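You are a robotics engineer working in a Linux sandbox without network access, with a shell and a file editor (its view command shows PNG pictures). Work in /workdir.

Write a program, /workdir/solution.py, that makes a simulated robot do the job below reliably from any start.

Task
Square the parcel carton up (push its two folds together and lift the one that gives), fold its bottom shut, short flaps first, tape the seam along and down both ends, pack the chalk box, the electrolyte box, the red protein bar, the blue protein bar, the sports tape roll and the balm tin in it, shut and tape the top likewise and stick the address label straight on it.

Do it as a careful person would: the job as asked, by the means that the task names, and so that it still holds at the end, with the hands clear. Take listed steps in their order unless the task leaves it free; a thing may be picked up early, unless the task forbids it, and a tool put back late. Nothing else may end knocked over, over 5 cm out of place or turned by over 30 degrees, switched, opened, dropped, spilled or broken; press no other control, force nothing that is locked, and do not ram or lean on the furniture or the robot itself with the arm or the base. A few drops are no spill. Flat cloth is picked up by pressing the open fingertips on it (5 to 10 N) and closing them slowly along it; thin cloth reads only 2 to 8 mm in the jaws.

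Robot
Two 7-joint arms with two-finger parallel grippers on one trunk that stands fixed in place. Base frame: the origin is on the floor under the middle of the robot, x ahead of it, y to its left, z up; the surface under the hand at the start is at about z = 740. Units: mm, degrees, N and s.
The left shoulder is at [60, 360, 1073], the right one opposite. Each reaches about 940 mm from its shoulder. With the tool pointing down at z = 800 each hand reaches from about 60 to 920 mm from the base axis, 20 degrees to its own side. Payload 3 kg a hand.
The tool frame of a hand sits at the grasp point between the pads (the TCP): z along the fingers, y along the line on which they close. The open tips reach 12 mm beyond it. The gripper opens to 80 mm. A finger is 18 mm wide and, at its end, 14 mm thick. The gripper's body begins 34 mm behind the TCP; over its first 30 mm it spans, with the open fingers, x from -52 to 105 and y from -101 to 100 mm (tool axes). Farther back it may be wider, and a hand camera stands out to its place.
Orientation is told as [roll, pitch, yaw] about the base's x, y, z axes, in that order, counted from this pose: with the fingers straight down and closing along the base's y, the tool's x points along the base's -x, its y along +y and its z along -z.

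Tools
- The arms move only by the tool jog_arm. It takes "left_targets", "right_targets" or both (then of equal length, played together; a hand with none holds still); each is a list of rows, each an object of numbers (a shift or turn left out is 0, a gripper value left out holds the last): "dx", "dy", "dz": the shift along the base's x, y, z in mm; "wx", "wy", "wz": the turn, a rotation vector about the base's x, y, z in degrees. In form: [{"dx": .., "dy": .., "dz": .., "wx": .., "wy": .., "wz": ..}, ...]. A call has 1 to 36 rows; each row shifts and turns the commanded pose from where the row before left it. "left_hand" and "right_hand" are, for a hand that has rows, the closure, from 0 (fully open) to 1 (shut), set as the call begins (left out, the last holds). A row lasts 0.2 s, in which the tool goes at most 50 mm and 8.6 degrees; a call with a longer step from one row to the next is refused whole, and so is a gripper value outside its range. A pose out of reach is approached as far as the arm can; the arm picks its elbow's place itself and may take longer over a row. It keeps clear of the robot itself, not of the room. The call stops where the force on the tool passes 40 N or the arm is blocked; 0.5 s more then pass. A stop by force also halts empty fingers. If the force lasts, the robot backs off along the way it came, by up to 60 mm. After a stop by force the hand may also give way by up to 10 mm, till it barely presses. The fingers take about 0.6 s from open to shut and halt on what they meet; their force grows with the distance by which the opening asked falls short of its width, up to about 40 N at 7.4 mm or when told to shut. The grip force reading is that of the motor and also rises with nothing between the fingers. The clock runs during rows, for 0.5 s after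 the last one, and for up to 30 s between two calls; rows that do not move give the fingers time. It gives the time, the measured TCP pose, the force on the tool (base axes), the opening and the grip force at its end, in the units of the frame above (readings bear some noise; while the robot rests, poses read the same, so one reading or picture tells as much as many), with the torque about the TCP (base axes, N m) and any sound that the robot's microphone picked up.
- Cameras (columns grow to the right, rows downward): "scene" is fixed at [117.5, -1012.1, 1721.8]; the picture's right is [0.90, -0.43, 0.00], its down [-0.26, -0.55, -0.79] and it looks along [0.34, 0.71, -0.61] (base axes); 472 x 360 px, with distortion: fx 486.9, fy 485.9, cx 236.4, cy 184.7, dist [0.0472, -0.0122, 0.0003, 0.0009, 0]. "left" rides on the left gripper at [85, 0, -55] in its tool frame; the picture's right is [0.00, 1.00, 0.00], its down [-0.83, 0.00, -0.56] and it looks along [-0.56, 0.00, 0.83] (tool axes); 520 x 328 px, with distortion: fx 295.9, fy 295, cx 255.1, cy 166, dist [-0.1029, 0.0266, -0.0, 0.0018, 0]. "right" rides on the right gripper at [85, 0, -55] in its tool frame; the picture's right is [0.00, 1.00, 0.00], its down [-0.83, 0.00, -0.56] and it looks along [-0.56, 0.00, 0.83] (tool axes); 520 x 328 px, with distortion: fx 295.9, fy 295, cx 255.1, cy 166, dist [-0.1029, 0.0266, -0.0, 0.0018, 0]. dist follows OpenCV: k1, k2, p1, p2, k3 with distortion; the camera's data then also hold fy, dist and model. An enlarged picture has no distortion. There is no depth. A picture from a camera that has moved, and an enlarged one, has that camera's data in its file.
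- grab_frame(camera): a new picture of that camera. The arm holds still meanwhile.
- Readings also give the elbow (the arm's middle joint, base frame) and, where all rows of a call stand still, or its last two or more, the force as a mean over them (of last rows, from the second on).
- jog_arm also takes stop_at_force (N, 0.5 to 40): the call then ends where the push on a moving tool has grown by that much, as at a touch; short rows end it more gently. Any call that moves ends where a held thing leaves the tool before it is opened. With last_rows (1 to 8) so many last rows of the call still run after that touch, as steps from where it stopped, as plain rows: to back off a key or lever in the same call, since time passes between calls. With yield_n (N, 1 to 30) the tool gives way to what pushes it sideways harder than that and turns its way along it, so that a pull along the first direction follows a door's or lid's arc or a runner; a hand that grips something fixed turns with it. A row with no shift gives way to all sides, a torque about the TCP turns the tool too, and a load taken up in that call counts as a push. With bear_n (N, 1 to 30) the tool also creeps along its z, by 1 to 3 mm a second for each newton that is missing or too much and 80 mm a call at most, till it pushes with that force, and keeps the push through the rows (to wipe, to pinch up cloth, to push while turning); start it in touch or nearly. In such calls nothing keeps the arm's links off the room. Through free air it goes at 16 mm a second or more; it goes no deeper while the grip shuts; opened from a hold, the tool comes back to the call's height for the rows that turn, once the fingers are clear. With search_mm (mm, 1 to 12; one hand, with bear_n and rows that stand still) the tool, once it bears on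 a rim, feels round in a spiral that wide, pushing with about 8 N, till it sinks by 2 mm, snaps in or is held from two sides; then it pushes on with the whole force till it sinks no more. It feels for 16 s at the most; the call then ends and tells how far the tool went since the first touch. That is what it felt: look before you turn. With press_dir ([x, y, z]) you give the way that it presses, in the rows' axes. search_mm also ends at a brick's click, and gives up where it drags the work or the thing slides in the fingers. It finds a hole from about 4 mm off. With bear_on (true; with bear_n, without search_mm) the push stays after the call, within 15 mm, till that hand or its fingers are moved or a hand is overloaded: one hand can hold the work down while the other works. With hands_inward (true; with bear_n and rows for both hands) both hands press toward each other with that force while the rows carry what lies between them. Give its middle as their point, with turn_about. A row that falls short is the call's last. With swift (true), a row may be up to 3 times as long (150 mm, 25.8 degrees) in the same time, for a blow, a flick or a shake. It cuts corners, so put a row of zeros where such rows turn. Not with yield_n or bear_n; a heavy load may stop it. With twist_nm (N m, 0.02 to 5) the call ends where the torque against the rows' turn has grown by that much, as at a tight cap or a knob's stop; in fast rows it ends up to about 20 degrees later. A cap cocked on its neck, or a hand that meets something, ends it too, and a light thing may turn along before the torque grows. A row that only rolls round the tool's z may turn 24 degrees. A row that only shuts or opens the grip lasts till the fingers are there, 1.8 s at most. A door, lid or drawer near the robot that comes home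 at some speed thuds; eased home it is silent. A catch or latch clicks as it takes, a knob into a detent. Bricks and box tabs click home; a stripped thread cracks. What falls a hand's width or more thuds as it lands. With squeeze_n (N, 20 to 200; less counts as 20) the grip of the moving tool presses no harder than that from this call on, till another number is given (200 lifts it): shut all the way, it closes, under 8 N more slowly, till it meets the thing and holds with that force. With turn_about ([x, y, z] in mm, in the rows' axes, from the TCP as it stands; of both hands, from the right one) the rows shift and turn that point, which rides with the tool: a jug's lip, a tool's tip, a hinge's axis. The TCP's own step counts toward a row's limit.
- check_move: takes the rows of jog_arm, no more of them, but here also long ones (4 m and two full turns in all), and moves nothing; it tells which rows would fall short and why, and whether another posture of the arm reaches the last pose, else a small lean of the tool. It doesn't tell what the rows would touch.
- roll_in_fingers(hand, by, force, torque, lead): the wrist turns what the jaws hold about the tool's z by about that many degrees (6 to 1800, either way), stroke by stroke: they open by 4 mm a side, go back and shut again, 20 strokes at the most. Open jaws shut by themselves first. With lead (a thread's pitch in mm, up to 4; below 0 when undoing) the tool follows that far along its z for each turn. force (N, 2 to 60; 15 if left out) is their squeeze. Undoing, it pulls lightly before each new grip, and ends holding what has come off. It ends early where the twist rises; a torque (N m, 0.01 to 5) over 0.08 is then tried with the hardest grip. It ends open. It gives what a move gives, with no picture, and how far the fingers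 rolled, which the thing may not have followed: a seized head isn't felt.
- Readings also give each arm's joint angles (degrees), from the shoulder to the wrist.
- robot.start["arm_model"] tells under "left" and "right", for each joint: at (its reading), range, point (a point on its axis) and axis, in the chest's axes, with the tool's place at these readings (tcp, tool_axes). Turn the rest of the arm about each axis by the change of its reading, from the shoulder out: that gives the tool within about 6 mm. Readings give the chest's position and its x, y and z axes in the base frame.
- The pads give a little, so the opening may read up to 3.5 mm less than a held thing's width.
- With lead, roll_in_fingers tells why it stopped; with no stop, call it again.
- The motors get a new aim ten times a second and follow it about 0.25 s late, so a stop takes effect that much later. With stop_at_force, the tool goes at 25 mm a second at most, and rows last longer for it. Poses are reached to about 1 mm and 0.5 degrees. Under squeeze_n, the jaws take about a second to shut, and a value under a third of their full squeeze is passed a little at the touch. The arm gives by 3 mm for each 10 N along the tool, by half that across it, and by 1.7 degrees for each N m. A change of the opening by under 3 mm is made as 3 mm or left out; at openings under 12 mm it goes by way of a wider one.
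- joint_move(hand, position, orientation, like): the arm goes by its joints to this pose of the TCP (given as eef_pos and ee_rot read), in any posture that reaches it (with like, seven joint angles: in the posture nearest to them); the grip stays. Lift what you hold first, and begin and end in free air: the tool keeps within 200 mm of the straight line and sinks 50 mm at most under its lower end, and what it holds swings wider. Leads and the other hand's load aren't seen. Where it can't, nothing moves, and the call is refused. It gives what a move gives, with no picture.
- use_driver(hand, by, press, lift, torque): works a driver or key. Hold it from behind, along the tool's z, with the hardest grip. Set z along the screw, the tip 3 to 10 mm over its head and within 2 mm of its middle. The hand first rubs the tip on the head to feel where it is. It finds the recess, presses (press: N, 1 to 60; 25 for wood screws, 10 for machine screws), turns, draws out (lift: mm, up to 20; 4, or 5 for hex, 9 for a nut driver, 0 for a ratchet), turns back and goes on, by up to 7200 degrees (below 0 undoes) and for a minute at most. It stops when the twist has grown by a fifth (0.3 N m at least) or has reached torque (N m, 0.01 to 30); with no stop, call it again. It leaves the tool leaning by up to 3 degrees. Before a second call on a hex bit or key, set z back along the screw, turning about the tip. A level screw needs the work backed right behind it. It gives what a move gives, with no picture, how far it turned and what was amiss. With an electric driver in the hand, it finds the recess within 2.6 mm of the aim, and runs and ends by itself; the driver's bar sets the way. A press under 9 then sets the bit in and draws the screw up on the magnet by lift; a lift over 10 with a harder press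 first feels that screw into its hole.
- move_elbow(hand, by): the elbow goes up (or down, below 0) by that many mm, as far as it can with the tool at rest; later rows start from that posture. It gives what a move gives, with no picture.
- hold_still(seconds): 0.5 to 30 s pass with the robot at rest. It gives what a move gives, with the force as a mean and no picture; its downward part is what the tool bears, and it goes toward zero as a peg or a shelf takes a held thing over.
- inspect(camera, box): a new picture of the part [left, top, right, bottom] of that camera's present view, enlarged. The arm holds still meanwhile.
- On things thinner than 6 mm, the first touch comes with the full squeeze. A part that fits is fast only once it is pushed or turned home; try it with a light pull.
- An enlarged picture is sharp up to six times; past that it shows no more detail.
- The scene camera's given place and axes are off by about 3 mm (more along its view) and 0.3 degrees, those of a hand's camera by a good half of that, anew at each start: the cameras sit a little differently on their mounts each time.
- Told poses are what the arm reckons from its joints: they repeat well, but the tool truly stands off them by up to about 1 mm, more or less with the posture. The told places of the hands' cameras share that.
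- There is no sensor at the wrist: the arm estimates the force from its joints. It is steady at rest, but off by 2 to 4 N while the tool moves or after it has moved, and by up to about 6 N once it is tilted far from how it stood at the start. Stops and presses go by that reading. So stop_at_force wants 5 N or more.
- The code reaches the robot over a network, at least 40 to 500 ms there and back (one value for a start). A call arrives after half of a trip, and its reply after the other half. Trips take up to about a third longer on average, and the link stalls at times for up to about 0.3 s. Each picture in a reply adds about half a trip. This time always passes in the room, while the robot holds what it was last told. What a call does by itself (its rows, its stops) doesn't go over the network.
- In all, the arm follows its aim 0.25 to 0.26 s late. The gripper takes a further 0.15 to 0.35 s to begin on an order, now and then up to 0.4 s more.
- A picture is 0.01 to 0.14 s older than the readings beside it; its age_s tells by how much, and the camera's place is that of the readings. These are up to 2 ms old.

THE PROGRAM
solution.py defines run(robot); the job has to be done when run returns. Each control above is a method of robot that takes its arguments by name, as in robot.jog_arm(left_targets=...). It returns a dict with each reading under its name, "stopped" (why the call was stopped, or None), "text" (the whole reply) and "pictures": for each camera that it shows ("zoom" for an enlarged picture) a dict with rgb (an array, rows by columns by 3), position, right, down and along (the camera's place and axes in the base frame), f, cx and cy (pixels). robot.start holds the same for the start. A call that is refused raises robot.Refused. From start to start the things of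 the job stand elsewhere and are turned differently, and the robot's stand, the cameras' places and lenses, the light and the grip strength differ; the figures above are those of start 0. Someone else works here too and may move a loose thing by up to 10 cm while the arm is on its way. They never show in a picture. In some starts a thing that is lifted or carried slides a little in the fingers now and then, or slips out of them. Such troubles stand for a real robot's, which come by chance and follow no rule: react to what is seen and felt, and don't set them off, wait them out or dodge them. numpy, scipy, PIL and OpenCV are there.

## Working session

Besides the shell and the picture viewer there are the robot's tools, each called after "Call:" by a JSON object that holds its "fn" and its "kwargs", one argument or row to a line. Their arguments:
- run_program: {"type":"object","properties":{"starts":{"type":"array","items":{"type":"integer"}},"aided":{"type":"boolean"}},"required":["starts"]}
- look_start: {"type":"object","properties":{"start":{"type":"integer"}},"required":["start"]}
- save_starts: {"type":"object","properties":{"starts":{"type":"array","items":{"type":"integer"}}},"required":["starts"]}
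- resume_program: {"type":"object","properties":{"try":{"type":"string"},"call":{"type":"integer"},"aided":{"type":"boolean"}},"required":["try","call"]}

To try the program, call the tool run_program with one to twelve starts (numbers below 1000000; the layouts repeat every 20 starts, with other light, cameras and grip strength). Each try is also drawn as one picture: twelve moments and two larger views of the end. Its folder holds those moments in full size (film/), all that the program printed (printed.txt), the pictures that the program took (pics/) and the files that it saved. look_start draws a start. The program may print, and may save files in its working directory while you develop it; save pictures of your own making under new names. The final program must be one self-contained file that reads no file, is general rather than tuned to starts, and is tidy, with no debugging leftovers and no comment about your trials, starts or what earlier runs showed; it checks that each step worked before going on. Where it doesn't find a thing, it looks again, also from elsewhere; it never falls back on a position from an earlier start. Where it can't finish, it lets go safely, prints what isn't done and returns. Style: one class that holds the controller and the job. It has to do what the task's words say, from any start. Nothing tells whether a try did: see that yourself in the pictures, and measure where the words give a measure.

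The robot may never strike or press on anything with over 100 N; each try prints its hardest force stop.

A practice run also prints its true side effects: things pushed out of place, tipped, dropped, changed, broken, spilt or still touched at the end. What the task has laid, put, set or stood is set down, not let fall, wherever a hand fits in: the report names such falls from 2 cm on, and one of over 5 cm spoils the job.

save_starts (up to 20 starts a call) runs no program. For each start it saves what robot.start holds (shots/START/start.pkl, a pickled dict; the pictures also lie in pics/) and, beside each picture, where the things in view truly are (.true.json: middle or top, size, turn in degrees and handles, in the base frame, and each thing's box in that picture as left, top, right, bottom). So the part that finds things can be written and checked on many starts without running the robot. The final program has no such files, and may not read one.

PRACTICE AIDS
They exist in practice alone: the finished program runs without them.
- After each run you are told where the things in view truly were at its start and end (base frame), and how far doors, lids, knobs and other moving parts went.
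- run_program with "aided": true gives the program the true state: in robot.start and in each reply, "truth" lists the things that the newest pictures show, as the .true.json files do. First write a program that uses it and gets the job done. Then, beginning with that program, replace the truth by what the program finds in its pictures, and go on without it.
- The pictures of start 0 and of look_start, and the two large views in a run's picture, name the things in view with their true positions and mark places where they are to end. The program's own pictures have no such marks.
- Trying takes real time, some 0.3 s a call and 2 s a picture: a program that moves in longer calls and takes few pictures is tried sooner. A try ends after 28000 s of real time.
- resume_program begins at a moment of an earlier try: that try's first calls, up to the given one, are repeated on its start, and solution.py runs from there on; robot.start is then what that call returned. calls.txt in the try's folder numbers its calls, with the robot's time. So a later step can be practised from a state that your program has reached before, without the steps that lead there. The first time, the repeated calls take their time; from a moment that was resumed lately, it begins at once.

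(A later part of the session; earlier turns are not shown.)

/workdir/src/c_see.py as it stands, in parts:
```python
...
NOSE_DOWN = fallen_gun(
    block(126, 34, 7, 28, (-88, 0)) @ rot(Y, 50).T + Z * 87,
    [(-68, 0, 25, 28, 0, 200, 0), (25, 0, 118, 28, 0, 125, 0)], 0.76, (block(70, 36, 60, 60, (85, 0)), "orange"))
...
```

```bash
cd /workdir && ls && wc -l src/*.py && cat dev/e_drop.py && cat dev/mk.py
```

```text
dev
keep
old
pics
runs
shots
solution.py
src
start0
  139 src/a_head.py
   96 src/b_arm.py
  353 src/c_see.py
 1158 src/d_job.py
 1746 total

def _drop(self, k):
    rng = np.random.default_rng(int(self.robot.start['right_eef_pos'][0] * 10) + 17 * k)
    load = self.loads['right']; seat = self.gun_home
    g = moved(load.grip, load.seat, seat)
    for _ in range(30):
        R = rot(Z, rng.uniform(-20, 20)) @ rot(X, (70, -70, 0)[k] + rng.uniform(-10, 10)) @ rot(Y, rng.uniform(0, 10) + 40 * (k == 2))
        p = (vec(seat[0] - 45, seat[1] - 10, TABLE + rng.uniform(130, 170) + 70 * (k == 2)), R @ g[1])
        if self.plan('right', [p])[0] > 10 and self.clearance('right', self.plan('right', [p])[1][None])[0] > -10: break
    self.swing('right', [p])
    self.set_jaws('right', 60, 8); self.holds('right')
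    self.trace('dropped')
    log('   TRUE', [(t['centre'], t['yaw'], t['tilt']) for n, t in self.robot.T.items() if 'gun' in n])
    self.get_clear(False)
def _redo(self):
    self.take_gun(); self.put_back('right', self.gun_home)
def _again(self, k):
    self.take_gun(); _drop(self, k)
def _edge(self, name):
    self.pick(name); load = self.loads['left']; g = load.grip
    ps = [(g[0] + Z * 85, rot(g[1][:, 0], a) @ g[1]) for a in (72, -72)]
    p = max(ps, key=lambda p: min(self.plan('left', [p])[0], self.hand_room('left', p, 60)))
    self.swing('left', [shifted(p, Z * 100), p]); self.move(left=p)
    self.set_jaws('left', 80, 8); self.holds('left'); self.nudge('left', Z * 100)
    self.trace('dropped')
    log('   TRUE', [(t['centre'], t['yaw'], t['tilt']) for n, t in self.robot.T.items() if n.endswith(name)])
def _repick(self, name):
    self.pick(name); self.put_back('left')
def _steps(self):
    return ([('survey', self.survey)]
      + [s for n in ('red protein bar', 'electrolyte box', 'sports tape roll') for s in (('edge', partial(_edge, self, n)), ('repick', partial(_repick, self, n)))]
      + [s for k in range(3) for s in (('drop', partial(_again, self, k)), ('redo', partial(_redo, self)))])
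Packer.steps = _steps
#!/usr/bin/env python3
"""mk.py [stop=N] [resume=runs/NNN_startX:step] [set='python'] [extra=file]"""
import sys,glob,base64,pickle,ast
o=dict(a.split('=',1) for a in sys.argv[1:])
s=''.join(open(f).read() for f in sorted(glob.glob('/workdir/src/[a-y]_*.py')))+open('/workdir/dev/dbg.py').read()
if 'stop' in o: s+=f"STOP = {o['stop']}\n"
if 'resume' in o:
    d,k=o['resume'].split(':'); b=open(f'/workdir/runs/{d}/state{k}.pkl','rb').read()
    s+=f"RESUME = {base64.b64encode(b)!r}\n"; print('resume try',d,'call',pickle.loads(b)['n'])
if 'set' in o: s+=o['set']+'\n'
if 'extra' in o: s+=open(o['extra']).read()
ast.parse(s); open('/workdir/solution.py','w').write(s)
```

```bash
cd /workdir
cat src/a_head.py src/b_arm.py; cat dev/dbg.py
```

```text
"""Erects, packs, tapes and labels a parcel carton with two arms.

Lengths are in mm, angles in degrees. A hand's pose is (place of the TCP, tool axes); a thing's pose is (x, y, yaw).
At the carton, s runs along its seam to the robot's left, and far runs across the seam, away from the robot.
"""
from collections import namedtuple
from functools import partial

import cv2
import numpy as np
from scipy.optimize import minimize
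from scipy.spatial import cKDTree
from scipy.spatial.transform import Rotation

HANDS = ("left", "right")
X, Y, Z = np.eye(3)
DOWN = np.diag([-1.0, 1.0, -1.0])   # the tool's axes at roll = pitch = yaw = 0
CAMERA = np.array([85.0, 0, -55])   # in the tool's axes
TABLE = 740.0

Arm = namedtuple("Arm", "at low high points axes tcp tool")
View = namedtuple("View", "colour warmth eye lens")
Thing = namedtuple("Thing", "shape weights patch starts bodies ground least marks", defaults=[()])
Load = namedtuple("Load", "name seat grip points width")    # the last two: its outline and its width in the jaws
Item = namedtuple("Item", "length width height colour side floor middle reach tilt")


class Trouble(Exception):
    """A step did not work."""


# ---- geometry ----

def vec(*a):
    return np.array(a, float)


def unit(v):
    return np.asarray(v, float) / np.linalg.norm(v)


def sin(deg):
    return np.sin(np.radians(deg))


def cos(deg):
    return np.cos(np.radians(deg))


def level(deg):
    """The horizontal direction with this heading."""
    return vec(cos(deg), sin(deg), 0)


def heading(v):
    return float(np.degrees(np.arctan2(v[1], v[0])))


def wrap(deg, period=360):
    return (deg + period / 2) % period - period / 2


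def rot(axis, deg):
    return Rotation.from_rotvec(unit(axis) * deg, degrees=True).as_matrix()


def frame(z, y):
    """Axes with this z, and y as near to the given one as may be."""
    z = unit(z)
    y = unit(y - z * (y @ z))
    return np.column_stack([np.cross(y, z), y, z])


def lean(toward, deg, camera_behind=True):
    """Fingers down, tips leaning toward a direction, jaws closing level; the camera ahead or behind."""
    y = np.cross(Z, toward)
    return frame(toward * sin(deg) - Z * cos(deg), y if camera_behind else -y)


def viewpoint(target, toward, slant, distance):
    """The hand's pose in which its camera looks at a target, slanting so many degrees from plumb toward a direction."""
    tool = lean(toward, slant - 34)
    return target - (toward * sin(slant) - Z * cos(slant)) * distance - tool @ CAMERA, tool


def touching(spot, outward, tool):
    """The pose in which the foremost corner of the shut fingers lies on a spot of a face."""
    corner = vec(9, 14, 12) * np.clip(-tool.T @ outward / 0.15, -1, 1)
    return spot - tool @ vec(corner[0], corner[1], 12), tool


def between(a, b, step, turn):
    """How many steps lead from pose a to pose b."""
    angle = np.degrees(Rotation.from_matrix(b[1] @ a[1].T).magnitude())
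    return max(1, int(np.ceil(np.linalg.norm(b[0] - a[0]) / step)), int(np.ceil(angle / turn)))


def blend(a, b, n):
    """n poses that lead evenly from a to b."""
    turn = Rotation.from_matrix(b[1] @ a[1].T).as_rotvec()
    return [(a[0] + (b[0] - a[0]) * k, Rotation.from_rotvec(turn * k).as_matrix() @ a[1])
            for k in np.arange(1, n + 1) / n]


def shifted(pose, by):
    return pose[0] + by, pose[1]


def placed(points, pose):
    """Points given in a thing's own axes, when it stands on the table at a pose."""
    c, s = cos(pose[2]), sin(pose[2])
    return np.asarray(points) @ [[c, s, 0], [-s, c, 0], [0, 0, 1]] + (*pose[:2], TABLE)


def moved(grip, seat, goal):
    """Where a hand's grip on a thing comes to be, when that goes from one pose to another."""
    turn = rot(Z, goal[2] - seat[2])
    return vec(*goal[:2], 0) + turn @ (grip[0] - (*seat[:2], 0)), turn @ grip[1]


def block(length, width, low, high, at=(0, 0)):
    return np.array([[at[0] + i * length / 2, at[1] + j * width / 2, z]
                     for z in (low, high) for i in (-1, 1) for j in (-1, 1)], float)


def disc(diameter, low, high, at=(0, 0)):
    return np.array([level(a) * diameter / 2 + (*at, z) for z in (low, high) for a in range(0, 360, 20)])


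def distance(points, bodies, pose):
    """How far points keep from a thing, whose bodies are (x, y, half length, half width, rounding, height, taper)."""
    x, y, z = np.moveaxis((points - (*pose[:2], TABLE)) @ rot(Z, pose[2]), -1, 0)
    gaps = []
    for u, v, length, width, rounding, height, taper in bodies:
        a, b = abs(x - u) - length + taper * z, abs(y - v) - width
        beside = np.hypot(a.clip(0), b.clip(0)) + np.maximum(a, b).clip(None, 0) - rounding
        gaps.append(np.maximum(beside, z - height))
    return np.min(gaps, axis=0)


# ---- the arms: each function works on many postures at once ----

def hull(opening):
    """Points on the outside of a hand, in the tool's axes."""
    return np.vstack([block(18, opening, 12, 12), block(18, opening + 28, 12, 12), block(20, opening + 50, -20, -20),
                      *[block(50, width, -100, -37) for width in (204, 140, 70)], block(26, 36, -80, -44, (-39, 0)),
                      block(25, 25, -77, -53, (92, 0)), block(40, 176, -150, -150)[:4],
                      disc(100, -150, -150)[:18:2], disc(140, -230, -230)[:18:2]])


def wrist(pose, base):
    """Points round the underside of the wrist, which stands off from the tool's axis toward the base and inward."""
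    toward = frame(pose[1][:, 2], (base - pose[0]) * (1, 1, 0))[:, 1]
    inward = unit(np.cross(Z, toward)) * np.sign(base[1])
    ring = pose[0] - 207 * pose[1][:, 2] + 88 * toward + disc(115, -55, -55)[:18:2]
    return np.vstack([ring, ring + 68 * inward])


def read_arm(model, chest):
    low, high = np.radians(model["range"]).T
    low[3] = max(low[3], 0.4)       # the robot does not stretch an arm any farther
    return Arm(np.radians(model["at"]), low, high, np.array(model["point"]) + chest,
               np.array([unit(a) for a in model["axis"]]), np.array(model["tcp"]) + chest,
               Rotation.from_matrix(np.array(model["tool_axes"]).T).as_matrix())


def forward(arm, q):
    """The TCP, the tool's axes, and a point on and the direction of each joint's axis."""
    R, shift = np.tile(np.eye(3), (len(q), 1, 1)), np.zeros((len(q), 3))
    points, axes = [], []
    for k in range(7):
        points.append(R @ arm.points[k] + shift)
        axes.append(R @ arm.axes[k])
        turn = Rotation.from_rotvec(np.outer(q[:, k] - arm.at[k], arm.axes[k])).as_matrix()
        shift = shift + np.einsum("nij,nj->ni", R, arm.points[k] - turn @ arm.points[k])
        R = R @ turn
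    return R @ arm.tcp + shift, R @ arm.tool, np.stack(points, 1), np.stack(axes, 1)


def skeleton(arm, q):
    """Points about 55 mm under the arm's skin: six by the base, four on the upper arm, then on to the hand."""
    tcp, R, points, axes = forward(arm, q)
    back, across = R[:, :, 2], R[:, :, 1]
    inward = -axes[:, 5] * np.sign(arm.points[0, 1])
    forearm = axes[:, 4] * np.sign(arm.axes[4] @ (arm.points[4] - arm.points[3]))
    knots = [points[:, 0] - 300 * Z, points[:, 0], points[:, 3], points[:, 4] - 260 * forearm, points[:, 4] + 68 * inward,
             points[:, 4], tcp - 240 * back, tcp - 70 * back, *[tcp - 70 * back + k * across for k in (55, -55)]]
    shoulder = [points[:, 0] + k * axes[:, 1] for k in (-88, 88)]
    return np.stack(shoulder + [a + (b - a) * k for a, b in zip(knots, knots[1:]) for k in (0.25, 0.5, 0.75, 1)], 1)


def solve(arm, pose, q, rounds, gap):
    """Postures near q for the pose, and the room they leave to the joint limits, to the arm itself and by gap()."""
    for k in range(rounds + 1):
        tcp, R, points, axes = forward(arm, q)
        miss = np.hstack([(pose[0] - tcp) / 300, Rotation.from_matrix(pose[1] @ R.transpose(0, 2, 1)).as_rotvec()])
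        if k == rounds:
            break
        J = np.concatenate([np.cross(axes, tcp[:, None] - points) / 300, axes], 2).transpose(0, 2, 1)
        inverse = J.transpose(0, 2, 1) @ np.linalg.inv(J @ J.transpose(0, 2, 1) + 1e-3 * np.eye(6))
        dq = (inverse @ miss[..., None])[..., 0]
        if k < rounds - 3:
            away = np.exp((arm.low - q) / 0.3) - np.exp((q - arm.high) / 0.3)
            dq += 0.1 * ((np.eye(7) - inverse @ J) @ away[..., None])[..., 0]
        dq *= np.minimum(1, 0.4 / np.maximum(1e-9, abs(dq).max(1)))[:, None]
        q = np.clip(q + dq, arm.low, arm.high)
    room = np.degrees(np.minimum(q - arm.low, arm.high - q)).min(1)
    room -= np.maximum(0, 300 * np.linalg.norm(miss, axis=1) - 2)
    own = skeleton(arm, q)
    folded = np.linalg.norm(own[:, 17:, None] - own[:, None, :6], axis=3).min((1, 2))
    elbow_up = points[:, 3, 2] - points[:, 0, 2]
    return q, np.min([room, gap(own[:, 10:]) / 2, (folded - 120) / 2, elbow_up / 2], axis=0)


def best_posture(arm, path, near, gap, keep):
    """The room that the best posture leaves along a path, and that posture at its first pose.

    With keep, only postures of the same kind as near are tried.
    """
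    seeds = np.random.default_rng(0).uniform(0.6 * arm.low, 0.6 * arm.high, (24, 7))
    seeds[:, :3] = seeds[:, :3] * 0.6 + vec(0, 0.5, 0)
    if keep:
        seeds = near + 0.2 * seeds[:8]
    first, room = solve(arm, path[0], np.vstack([near, seeds]), 30, gap)
    if not keep:    # a wrist that is stuck at one end of its range may do better from the other
        first[:, 6] = np.where(first[:, 6] > arm.high[6] - 0.05, arm.low[6] + 0.3, first[:, 6])
        first, room = solve(arm, path[0], first, 15, gap)
    q = first
    for a, b in zip(path, path[1:]):
        for pose in blend(a, b, between(a, b, 80, 20)):
            q, now = solve(arm, pose, q, 6, gap)
            room = np.minimum(room, now)
    best = np.argmax(np.minimum(room, 35) - 2 * abs(first - near)[:, :5].sum(1) - 20 * (first[:, 1] < -0.8))
    return room[best], first[best]



# ---- DEBUG ----
import json, time, pickle, base64, traceback
from PIL import Image
ARM_MODEL = {'left': {'at': [1.29, -12.35, 0.11, 143.59, -0.06, 48.71, 1.34], 'range': [[-164.0, 164.0], [-99.0, 99.0], [-164.0, 164.0], [6.0, 174.0], [-164.0, 164.0], [-33.0, 179.0], [-209.0, 119.0]], 'point': [[60.0, 360.0, 0.0], [60.0, 360.0, 0.0], [-7.6, 361.5, 308.7], [73.0, 359.5, 326.3], [416.0, 351.3, 135.3], [416.0, 351.3, 135.3], [504.1, 349.2, 28.3]], 'axis': [[0.0, 0.0, -1.0], [0.0225, 0.9997, 0.0], [0.2139, -0.0048, -0.9768], [0.0244, 0.9997, 0.0004], [-0.7518, 0.0181, 0.6592], [0.0251, 0.9997, 0.0012], [-0.0009, -0.0012, 1.0]], 'slides': [False, False, False, False, False, False, False], 'tcp': [504.2, 349.3, -71.7], 'tool_axes': [[-1.0, 0.0018, -0.0009], [0.0018, 1.0, 0.0012], [0.0009, 0.0012, -1.0]]}, 'right': {'at': [30.84, -3.15, 4.28, 127.99, 0.32, 55.28, 34.98], 'range': [[-164.0, 164.0], [-99.0, 99.0], [-164.0, 164.0], [6.0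, 174.0], [-164.0, 164.0], [-33.0, 179.0], [-209.0, 119.0]], 'point': [[60.0, -360.0, 0.0], [60.0, -360.0, 0.0], [45.1, -368.9, 315.5], [112.5, -321.5, 320.0], [409.2, -113.6, 168.3], [409.2, -113.6, 168.3], [481.1, -63.4, 61.1]], 'axis': [[0.0, 0.0, 1.0], [-0.5126, 0.8586, 0.0], [-0.0471, -0.0281, 0.9985], [-0.5752, 0.818, -0.0041], [0.6726, 0.4701, -0.5715], [-0.5726, 0.8198, 0.0005], [-0.0023, -0.001, -1.0]], 'slides': [False, False, False, False, False, False, False], 'tcp': [480.9, -63.5, -38.9], 'tool_axes': [[-1.0, 0.0008, 0.0023], [0.0008, 1.0, -0.001], [-0.0023, -0.001, -1.0]]}}
MAXT = 4; PICS = True; JOINTS = (); STOP = None; RESUME = None; TORQUE = ()
PAL = dict(table=(60,90,110),grey=(128,128,128),card=(190,140,90),red=(255,0,0),green=(0,200,0),blue=(0,0,255),purple=(170,0,220),yellow=(255,255,0),orange=(255,130,0),white=(255,255,255),black=(0,0,0),hidden=(255,170,200))
SHAPES = dict(FLAT=FLAT, LYING=LYING_TUBE, STANDING=STANDING_TUBE, SIDE=ON_ITS_SIDE, **{f'{n}{t}': d[t] for n, d in dict(OPEN=OPEN, HALF=HALF_OPEN, SHUT=SHUT).items() for t in d})
def shape_name(t): return [n for n, s in SHAPES.items() if s is t][0]
def log(*a):
    print(*a, file=open('log.txt', 'a'))
class Stop(BaseException): pass
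class Proxy:
    def __init__(s, r): s.r = r; s.n = 0; s.start = r.start; s.Refused = r.Refused; s.heard = []; s.T = {}
    def __getattr__(s, name):
        def call(**k):
            s.n += 1
            try: rep = getattr(s.r, name)(**k)
            except s.Refused as w: log('   refused', name, str(w)[:100]); raise
            s.heard += [l.split(':', 1)[-1].strip() for l in rep['text'].split('\n') if 'heard' in l]
            if name == 'grab_frame': s.T = {t['name']: t for t in rep.get('truth', [])}
            if rep['stopped'] and not k.get('stop_at_force'): log('   STOPPED #%d' % s.n, name, rep['stopped'][:150])
            return rep
        return call
def _keep(pic, name):
    Image.fromarray(pic['rgb']).save(f'{name}.png')
    json.dump({k: (v.tolist() if isinstance(v, np.ndarray) else v) for k, v in pic.items() if k != 'rgb'}, open(f'{name}.json', 'w'))
def _state(self):
    return dict(n=self.robot.n, cameras=self.cameras, poses=self.poses, shape=shape_name(self.things['carton']), site=self.site, loads={h: tuple(l) for h, l in self.loads.items()}, aim=self.aim,
                extra={k: v for k, v in vars(self).items() if k not in ('robot', 'last', 'arms', 'aim', 'loads', 'cameras', 'things', 'poses', 'site', 'raw', 'steps', 'truths', 'pic')}, model=self.robot.start['arm_model'])
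def _trace(self, tag, cam='scene'):
    self.k = getattr(self, 'k', 0) + 1
    if tag.startswith('=='):
        self.step = getattr(self, 'step', -1) + 1
        pickle.dump(_state(self), open(f'state{self.step}.pkl', 'wb'))
        log(tag, 'step', self.step, '#%d' % self.robot.n, 't%.0f' % self.last['clock'])
        if STOP is not None and self.step >= STOP: raise Stop
        return
    T = {}
    if PICS and cam:
        _keep(self.robot.grab_frame(camera=cam)['pictures'][cam], f't{self.k:03d}_' + tag.split()[0]); T = self.robot.T
    c = T.get('parcel carton', {})
    ang = {''.join(w[0] for w in n.split()[2:]) if not n.startswith('parcel carton b') else 'k' + ''.join(w[0] for w in n.split()[3:]): t['now'] for n, t in T.items() if 'now' in t}
    f = lambda h: str(np.round(self.last[h + '_wrist_force']).astype(int).tolist()).replace(' ', '') + (' T' + str(np.round(self.last[h + '_ft_torque'], 2).tolist()).replace(' ', '') if h in TORQUE else '') + ' o%.1f' % self.opening(h) + (' g%.0f' % self.last[h + '_grasp_force'] if tag.startswith('lifted') and h == 'right' else '') + ' m%.0f' % np.degrees(np.minimum(self.joints(h) - self.arms[h].low, self.arms[h].high - self.joints(h))).min()
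    log(f'{self.k}', tag, '#%d t%.0f' % (self.robot.n, self.last['clock']), *([[int(x) for x in c['centre']], c.get('yaw'), c.get('tilt')] if c else []), ' '.join(f'{k}={v:.0f}' for k, v in sorted(ang.items()) if abs(v) > 2.5 and abs(v - 90) > 2.5), 'L', f('left'), 'R', f('right'), *dict.fromkeys(self.robot.heard))
    self.robot.heard = []
def _true(self, name, pose):
    T = self.truths
    if name != 'carton':
        t = [t for n, t in T.items() if n.endswith({'label': 'address label'}.get(name, name))]
        return '' if not t or name == 'leaflet' else 'err %.1f %.1f %.1f' % (*(pose[:2] - t[0]['centre'][:2]), wrap(pose[2] - t[0]['yaw'], 90))
    s = shape_name(self.things[name]); cs = []; ss = []
    if s == 'FLAT' and 'parcel carton' in T:
        t = T['parcel carton']; return 'err %.1f %.1f %.1f' % (*(pose[:2] - t['centre'][:2] - 85 * level(t['yaw'])[:2]), wrap(pose[2] - t['yaw'], 90))
    if s[:4] in ('OPEN', 'HALF', 'SHUT'):
        for n, t in T.items():
            if 'flap' in n and 'pivot' in t:
                ax = unit(vec(*t['axis'][:2], 0)); long = n.split()[2] in ('front', 'back'); nr = np.cross(ax, Z)
                cs.append(min([vec(*t['pivot'][:2], 0) + k * nr * (87 if long else 121.5) for k in (1, -1)], key=lambda p: np.linalg.norm(p[:2] - pose[:2])))
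                if long: ss.append(wrap(pose[2] - heading(ax), 180))
        if cs: return 'err %.1f %.1f %.1f' % (*(pose[:2] - np.mean(cs, 0)[:2]), np.mean(ss) if ss else np.nan)
    return ' '.join('%.0f' % t['now'] for n, t in T.items() if 'now' in t and 'flap' not in n)
def _seen(self, name, matches, views):
    self.k = getattr(self, 'k', 0) + 1
    quality, pose, thing = max(matches, key=lambda m: m[0])
    if name in self.fallen:
        log('      forms', *['%.2f' % max([m[0] for m in matches if m[2] is f] + [0]) for f in FORMS[name]], *[(t['centre'], t['yaw'], t['tilt']) for n, t in self.truths.items() if n.endswith(name)])
    log(f'{self.k}   see', shape_name(thing) if name == 'carton' else name, 'q%.2f' % quality, None if pose is None else pose.round().astype(int).tolist(), '' if pose is None else _true(self, name, pose), '' if quality >= thing.least else 'FAIL')
    if len(views) <= 2:
        ims = []
        for v in views:
            im = np.array([PAL[c] for c in COLOURS], np.uint8)[v.colour]; raw = self.raw.get(id(v.colour), im).copy()
            if pose is not None:
                w, c = silhouette(v, thing.shape(*pose[3:]), pose); m = (c > 127).astype(np.uint8); e = m - cv2.erode(m, np.ones((3, 3))); im[w][e > 0] = raw[w][e > 0] = (0, 255, 255)
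            ims.append(np.vstack([raw, im]))
        Image.fromarray(np.hstack(ims)).save(f's{self.k:03d}_{name.split()[0]}.png')
        pickle.dump(dict(name=name, shape=shape_name(self.things['carton']), pose=pose, before=self.poses.get(name), views=[tuple(v) for v in views], truth=self.truths), open(f's{self.k:03d}.pkl', 'wb'))
        self.truths = {}
_snap = Packer.snap; _look = Packer.look
def _snap2(self, hand):
    pic = _snap(self, hand); self.truths.update(self.robot.T); self.pic = pic
    return pic
def _look2(self, hand):
    v = _look(self, hand); p = self.pic
    self.raw = dict(list(self.raw.items())[-3:]); self.raw[id(v.colour)] = cv2.undistort(p['rgb'], np.array([[p['f'], 0, p['cx']], [0, p['fy'], p['cy']], [0, 0, 1]]), np.array(p['dist'])); del self.pic
    return v
def _planned(self, hand, room, path):
    if room < 8: log('      plan', hand, 'room %.0f' % room, path[0][0].round())
_move = Packer.move; _tj = Packer.turn_joints
def _move2(self, *a, **k):
    try: return _move(self, *a, **k)
    finally:
        for h in JOINTS:
            if h in k: log('      q', h[0], np.degrees(self.joints(h)).round().astype(int).tolist(), self.pose(h)[0].round().astype(int).tolist())
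def _tj2(self, hand, goal, *a):
    _tj(self, hand, goal, *a)
    if hand in JOINTS: log('      J', np.degrees(goal).round().astype(int).tolist(), '->', np.degrees(self.joints(hand)).round().astype(int).tolist())
def _trouble(self):
    log('TROUBLE', *[f'{f.name}:{f.lineno}' for f in traceback.extract_tb(__import__('sys').exc_info()[2])][1:-1], repr(__import__('sys').exc_info()[1])[:200]); self.trace('trouble')
    for h in HANDS: log('    ', h, self.pose(h)[0].round().astype(int).tolist(), np.degrees(self.joints(h)).round().astype(int).tolist())
    self.troubles = getattr(self, 'troubles', 0) + 1
    if self.troubles > MAXT: raise Stop
def _inside(self, name, view, spots):
    self.k += 1; c, s, far = self.place('carton'); t = [t for n, t in self.truths.items() if n.endswith(name)]
    log(self.k, '  inside', name, '%.4f' % spots, *[('true', int((t['centre'] - c) @ s), int((t['centre'] - c) @ far), int(t['centre'][2] - TABLE), int(wrap(t['yaw'] - heading(s), 90)), t['tilt']) for t in t])
    Image.fromarray(np.vstack([self.raw[id(view.colour)], np.array([PAL[c] for c in COLOURS], np.uint8)[view.colour]])).save(f's{self.k:03d}_inside.png'); self.truths = {}
Packer.trace = _trace; Packer.seen = _seen; Packer.planned = _planned; Packer.snap = _snap2; Packer.look = _look2; Packer.move = _move2; Packer.turn_joints = _tj2; Packer.trouble = _trouble; Packer.inside = _inside
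def begin(robot):
    S = pickle.loads(base64.b64decode(RESUME)) if RESUME else None
    if 'arm_model' not in robot.start: robot.start['arm_model'] = S['model'] if S else ARM_MODEL
    b = Packer(Proxy(robot)); b.raw = {}; b.truths = {}
    if S:
        b.robot.n = S['n']; b.things['carton'] = SHAPES[S['shape']]; vars(b).update(S['extra']); b.step -= 1
        for k in ('cameras', 'poses', 'site', 'aim'): setattr(b, k, S[k])
        b.loads = {h: Load(*l) for h, l in S['loads'].items()}
        steps = b.steps; first = b.step + 1; b.steps = lambda: steps()[first:]
    return b
def run(robot):
    b = begin(robot); t0 = time.process_time()
    try: b.run()
    except Stop: pass
    except Exception: log(traceback.format_exc()); raise
    log('end t%.0f cpu %.0f' % (b.last['clock'], time.process_time() - t0))
```

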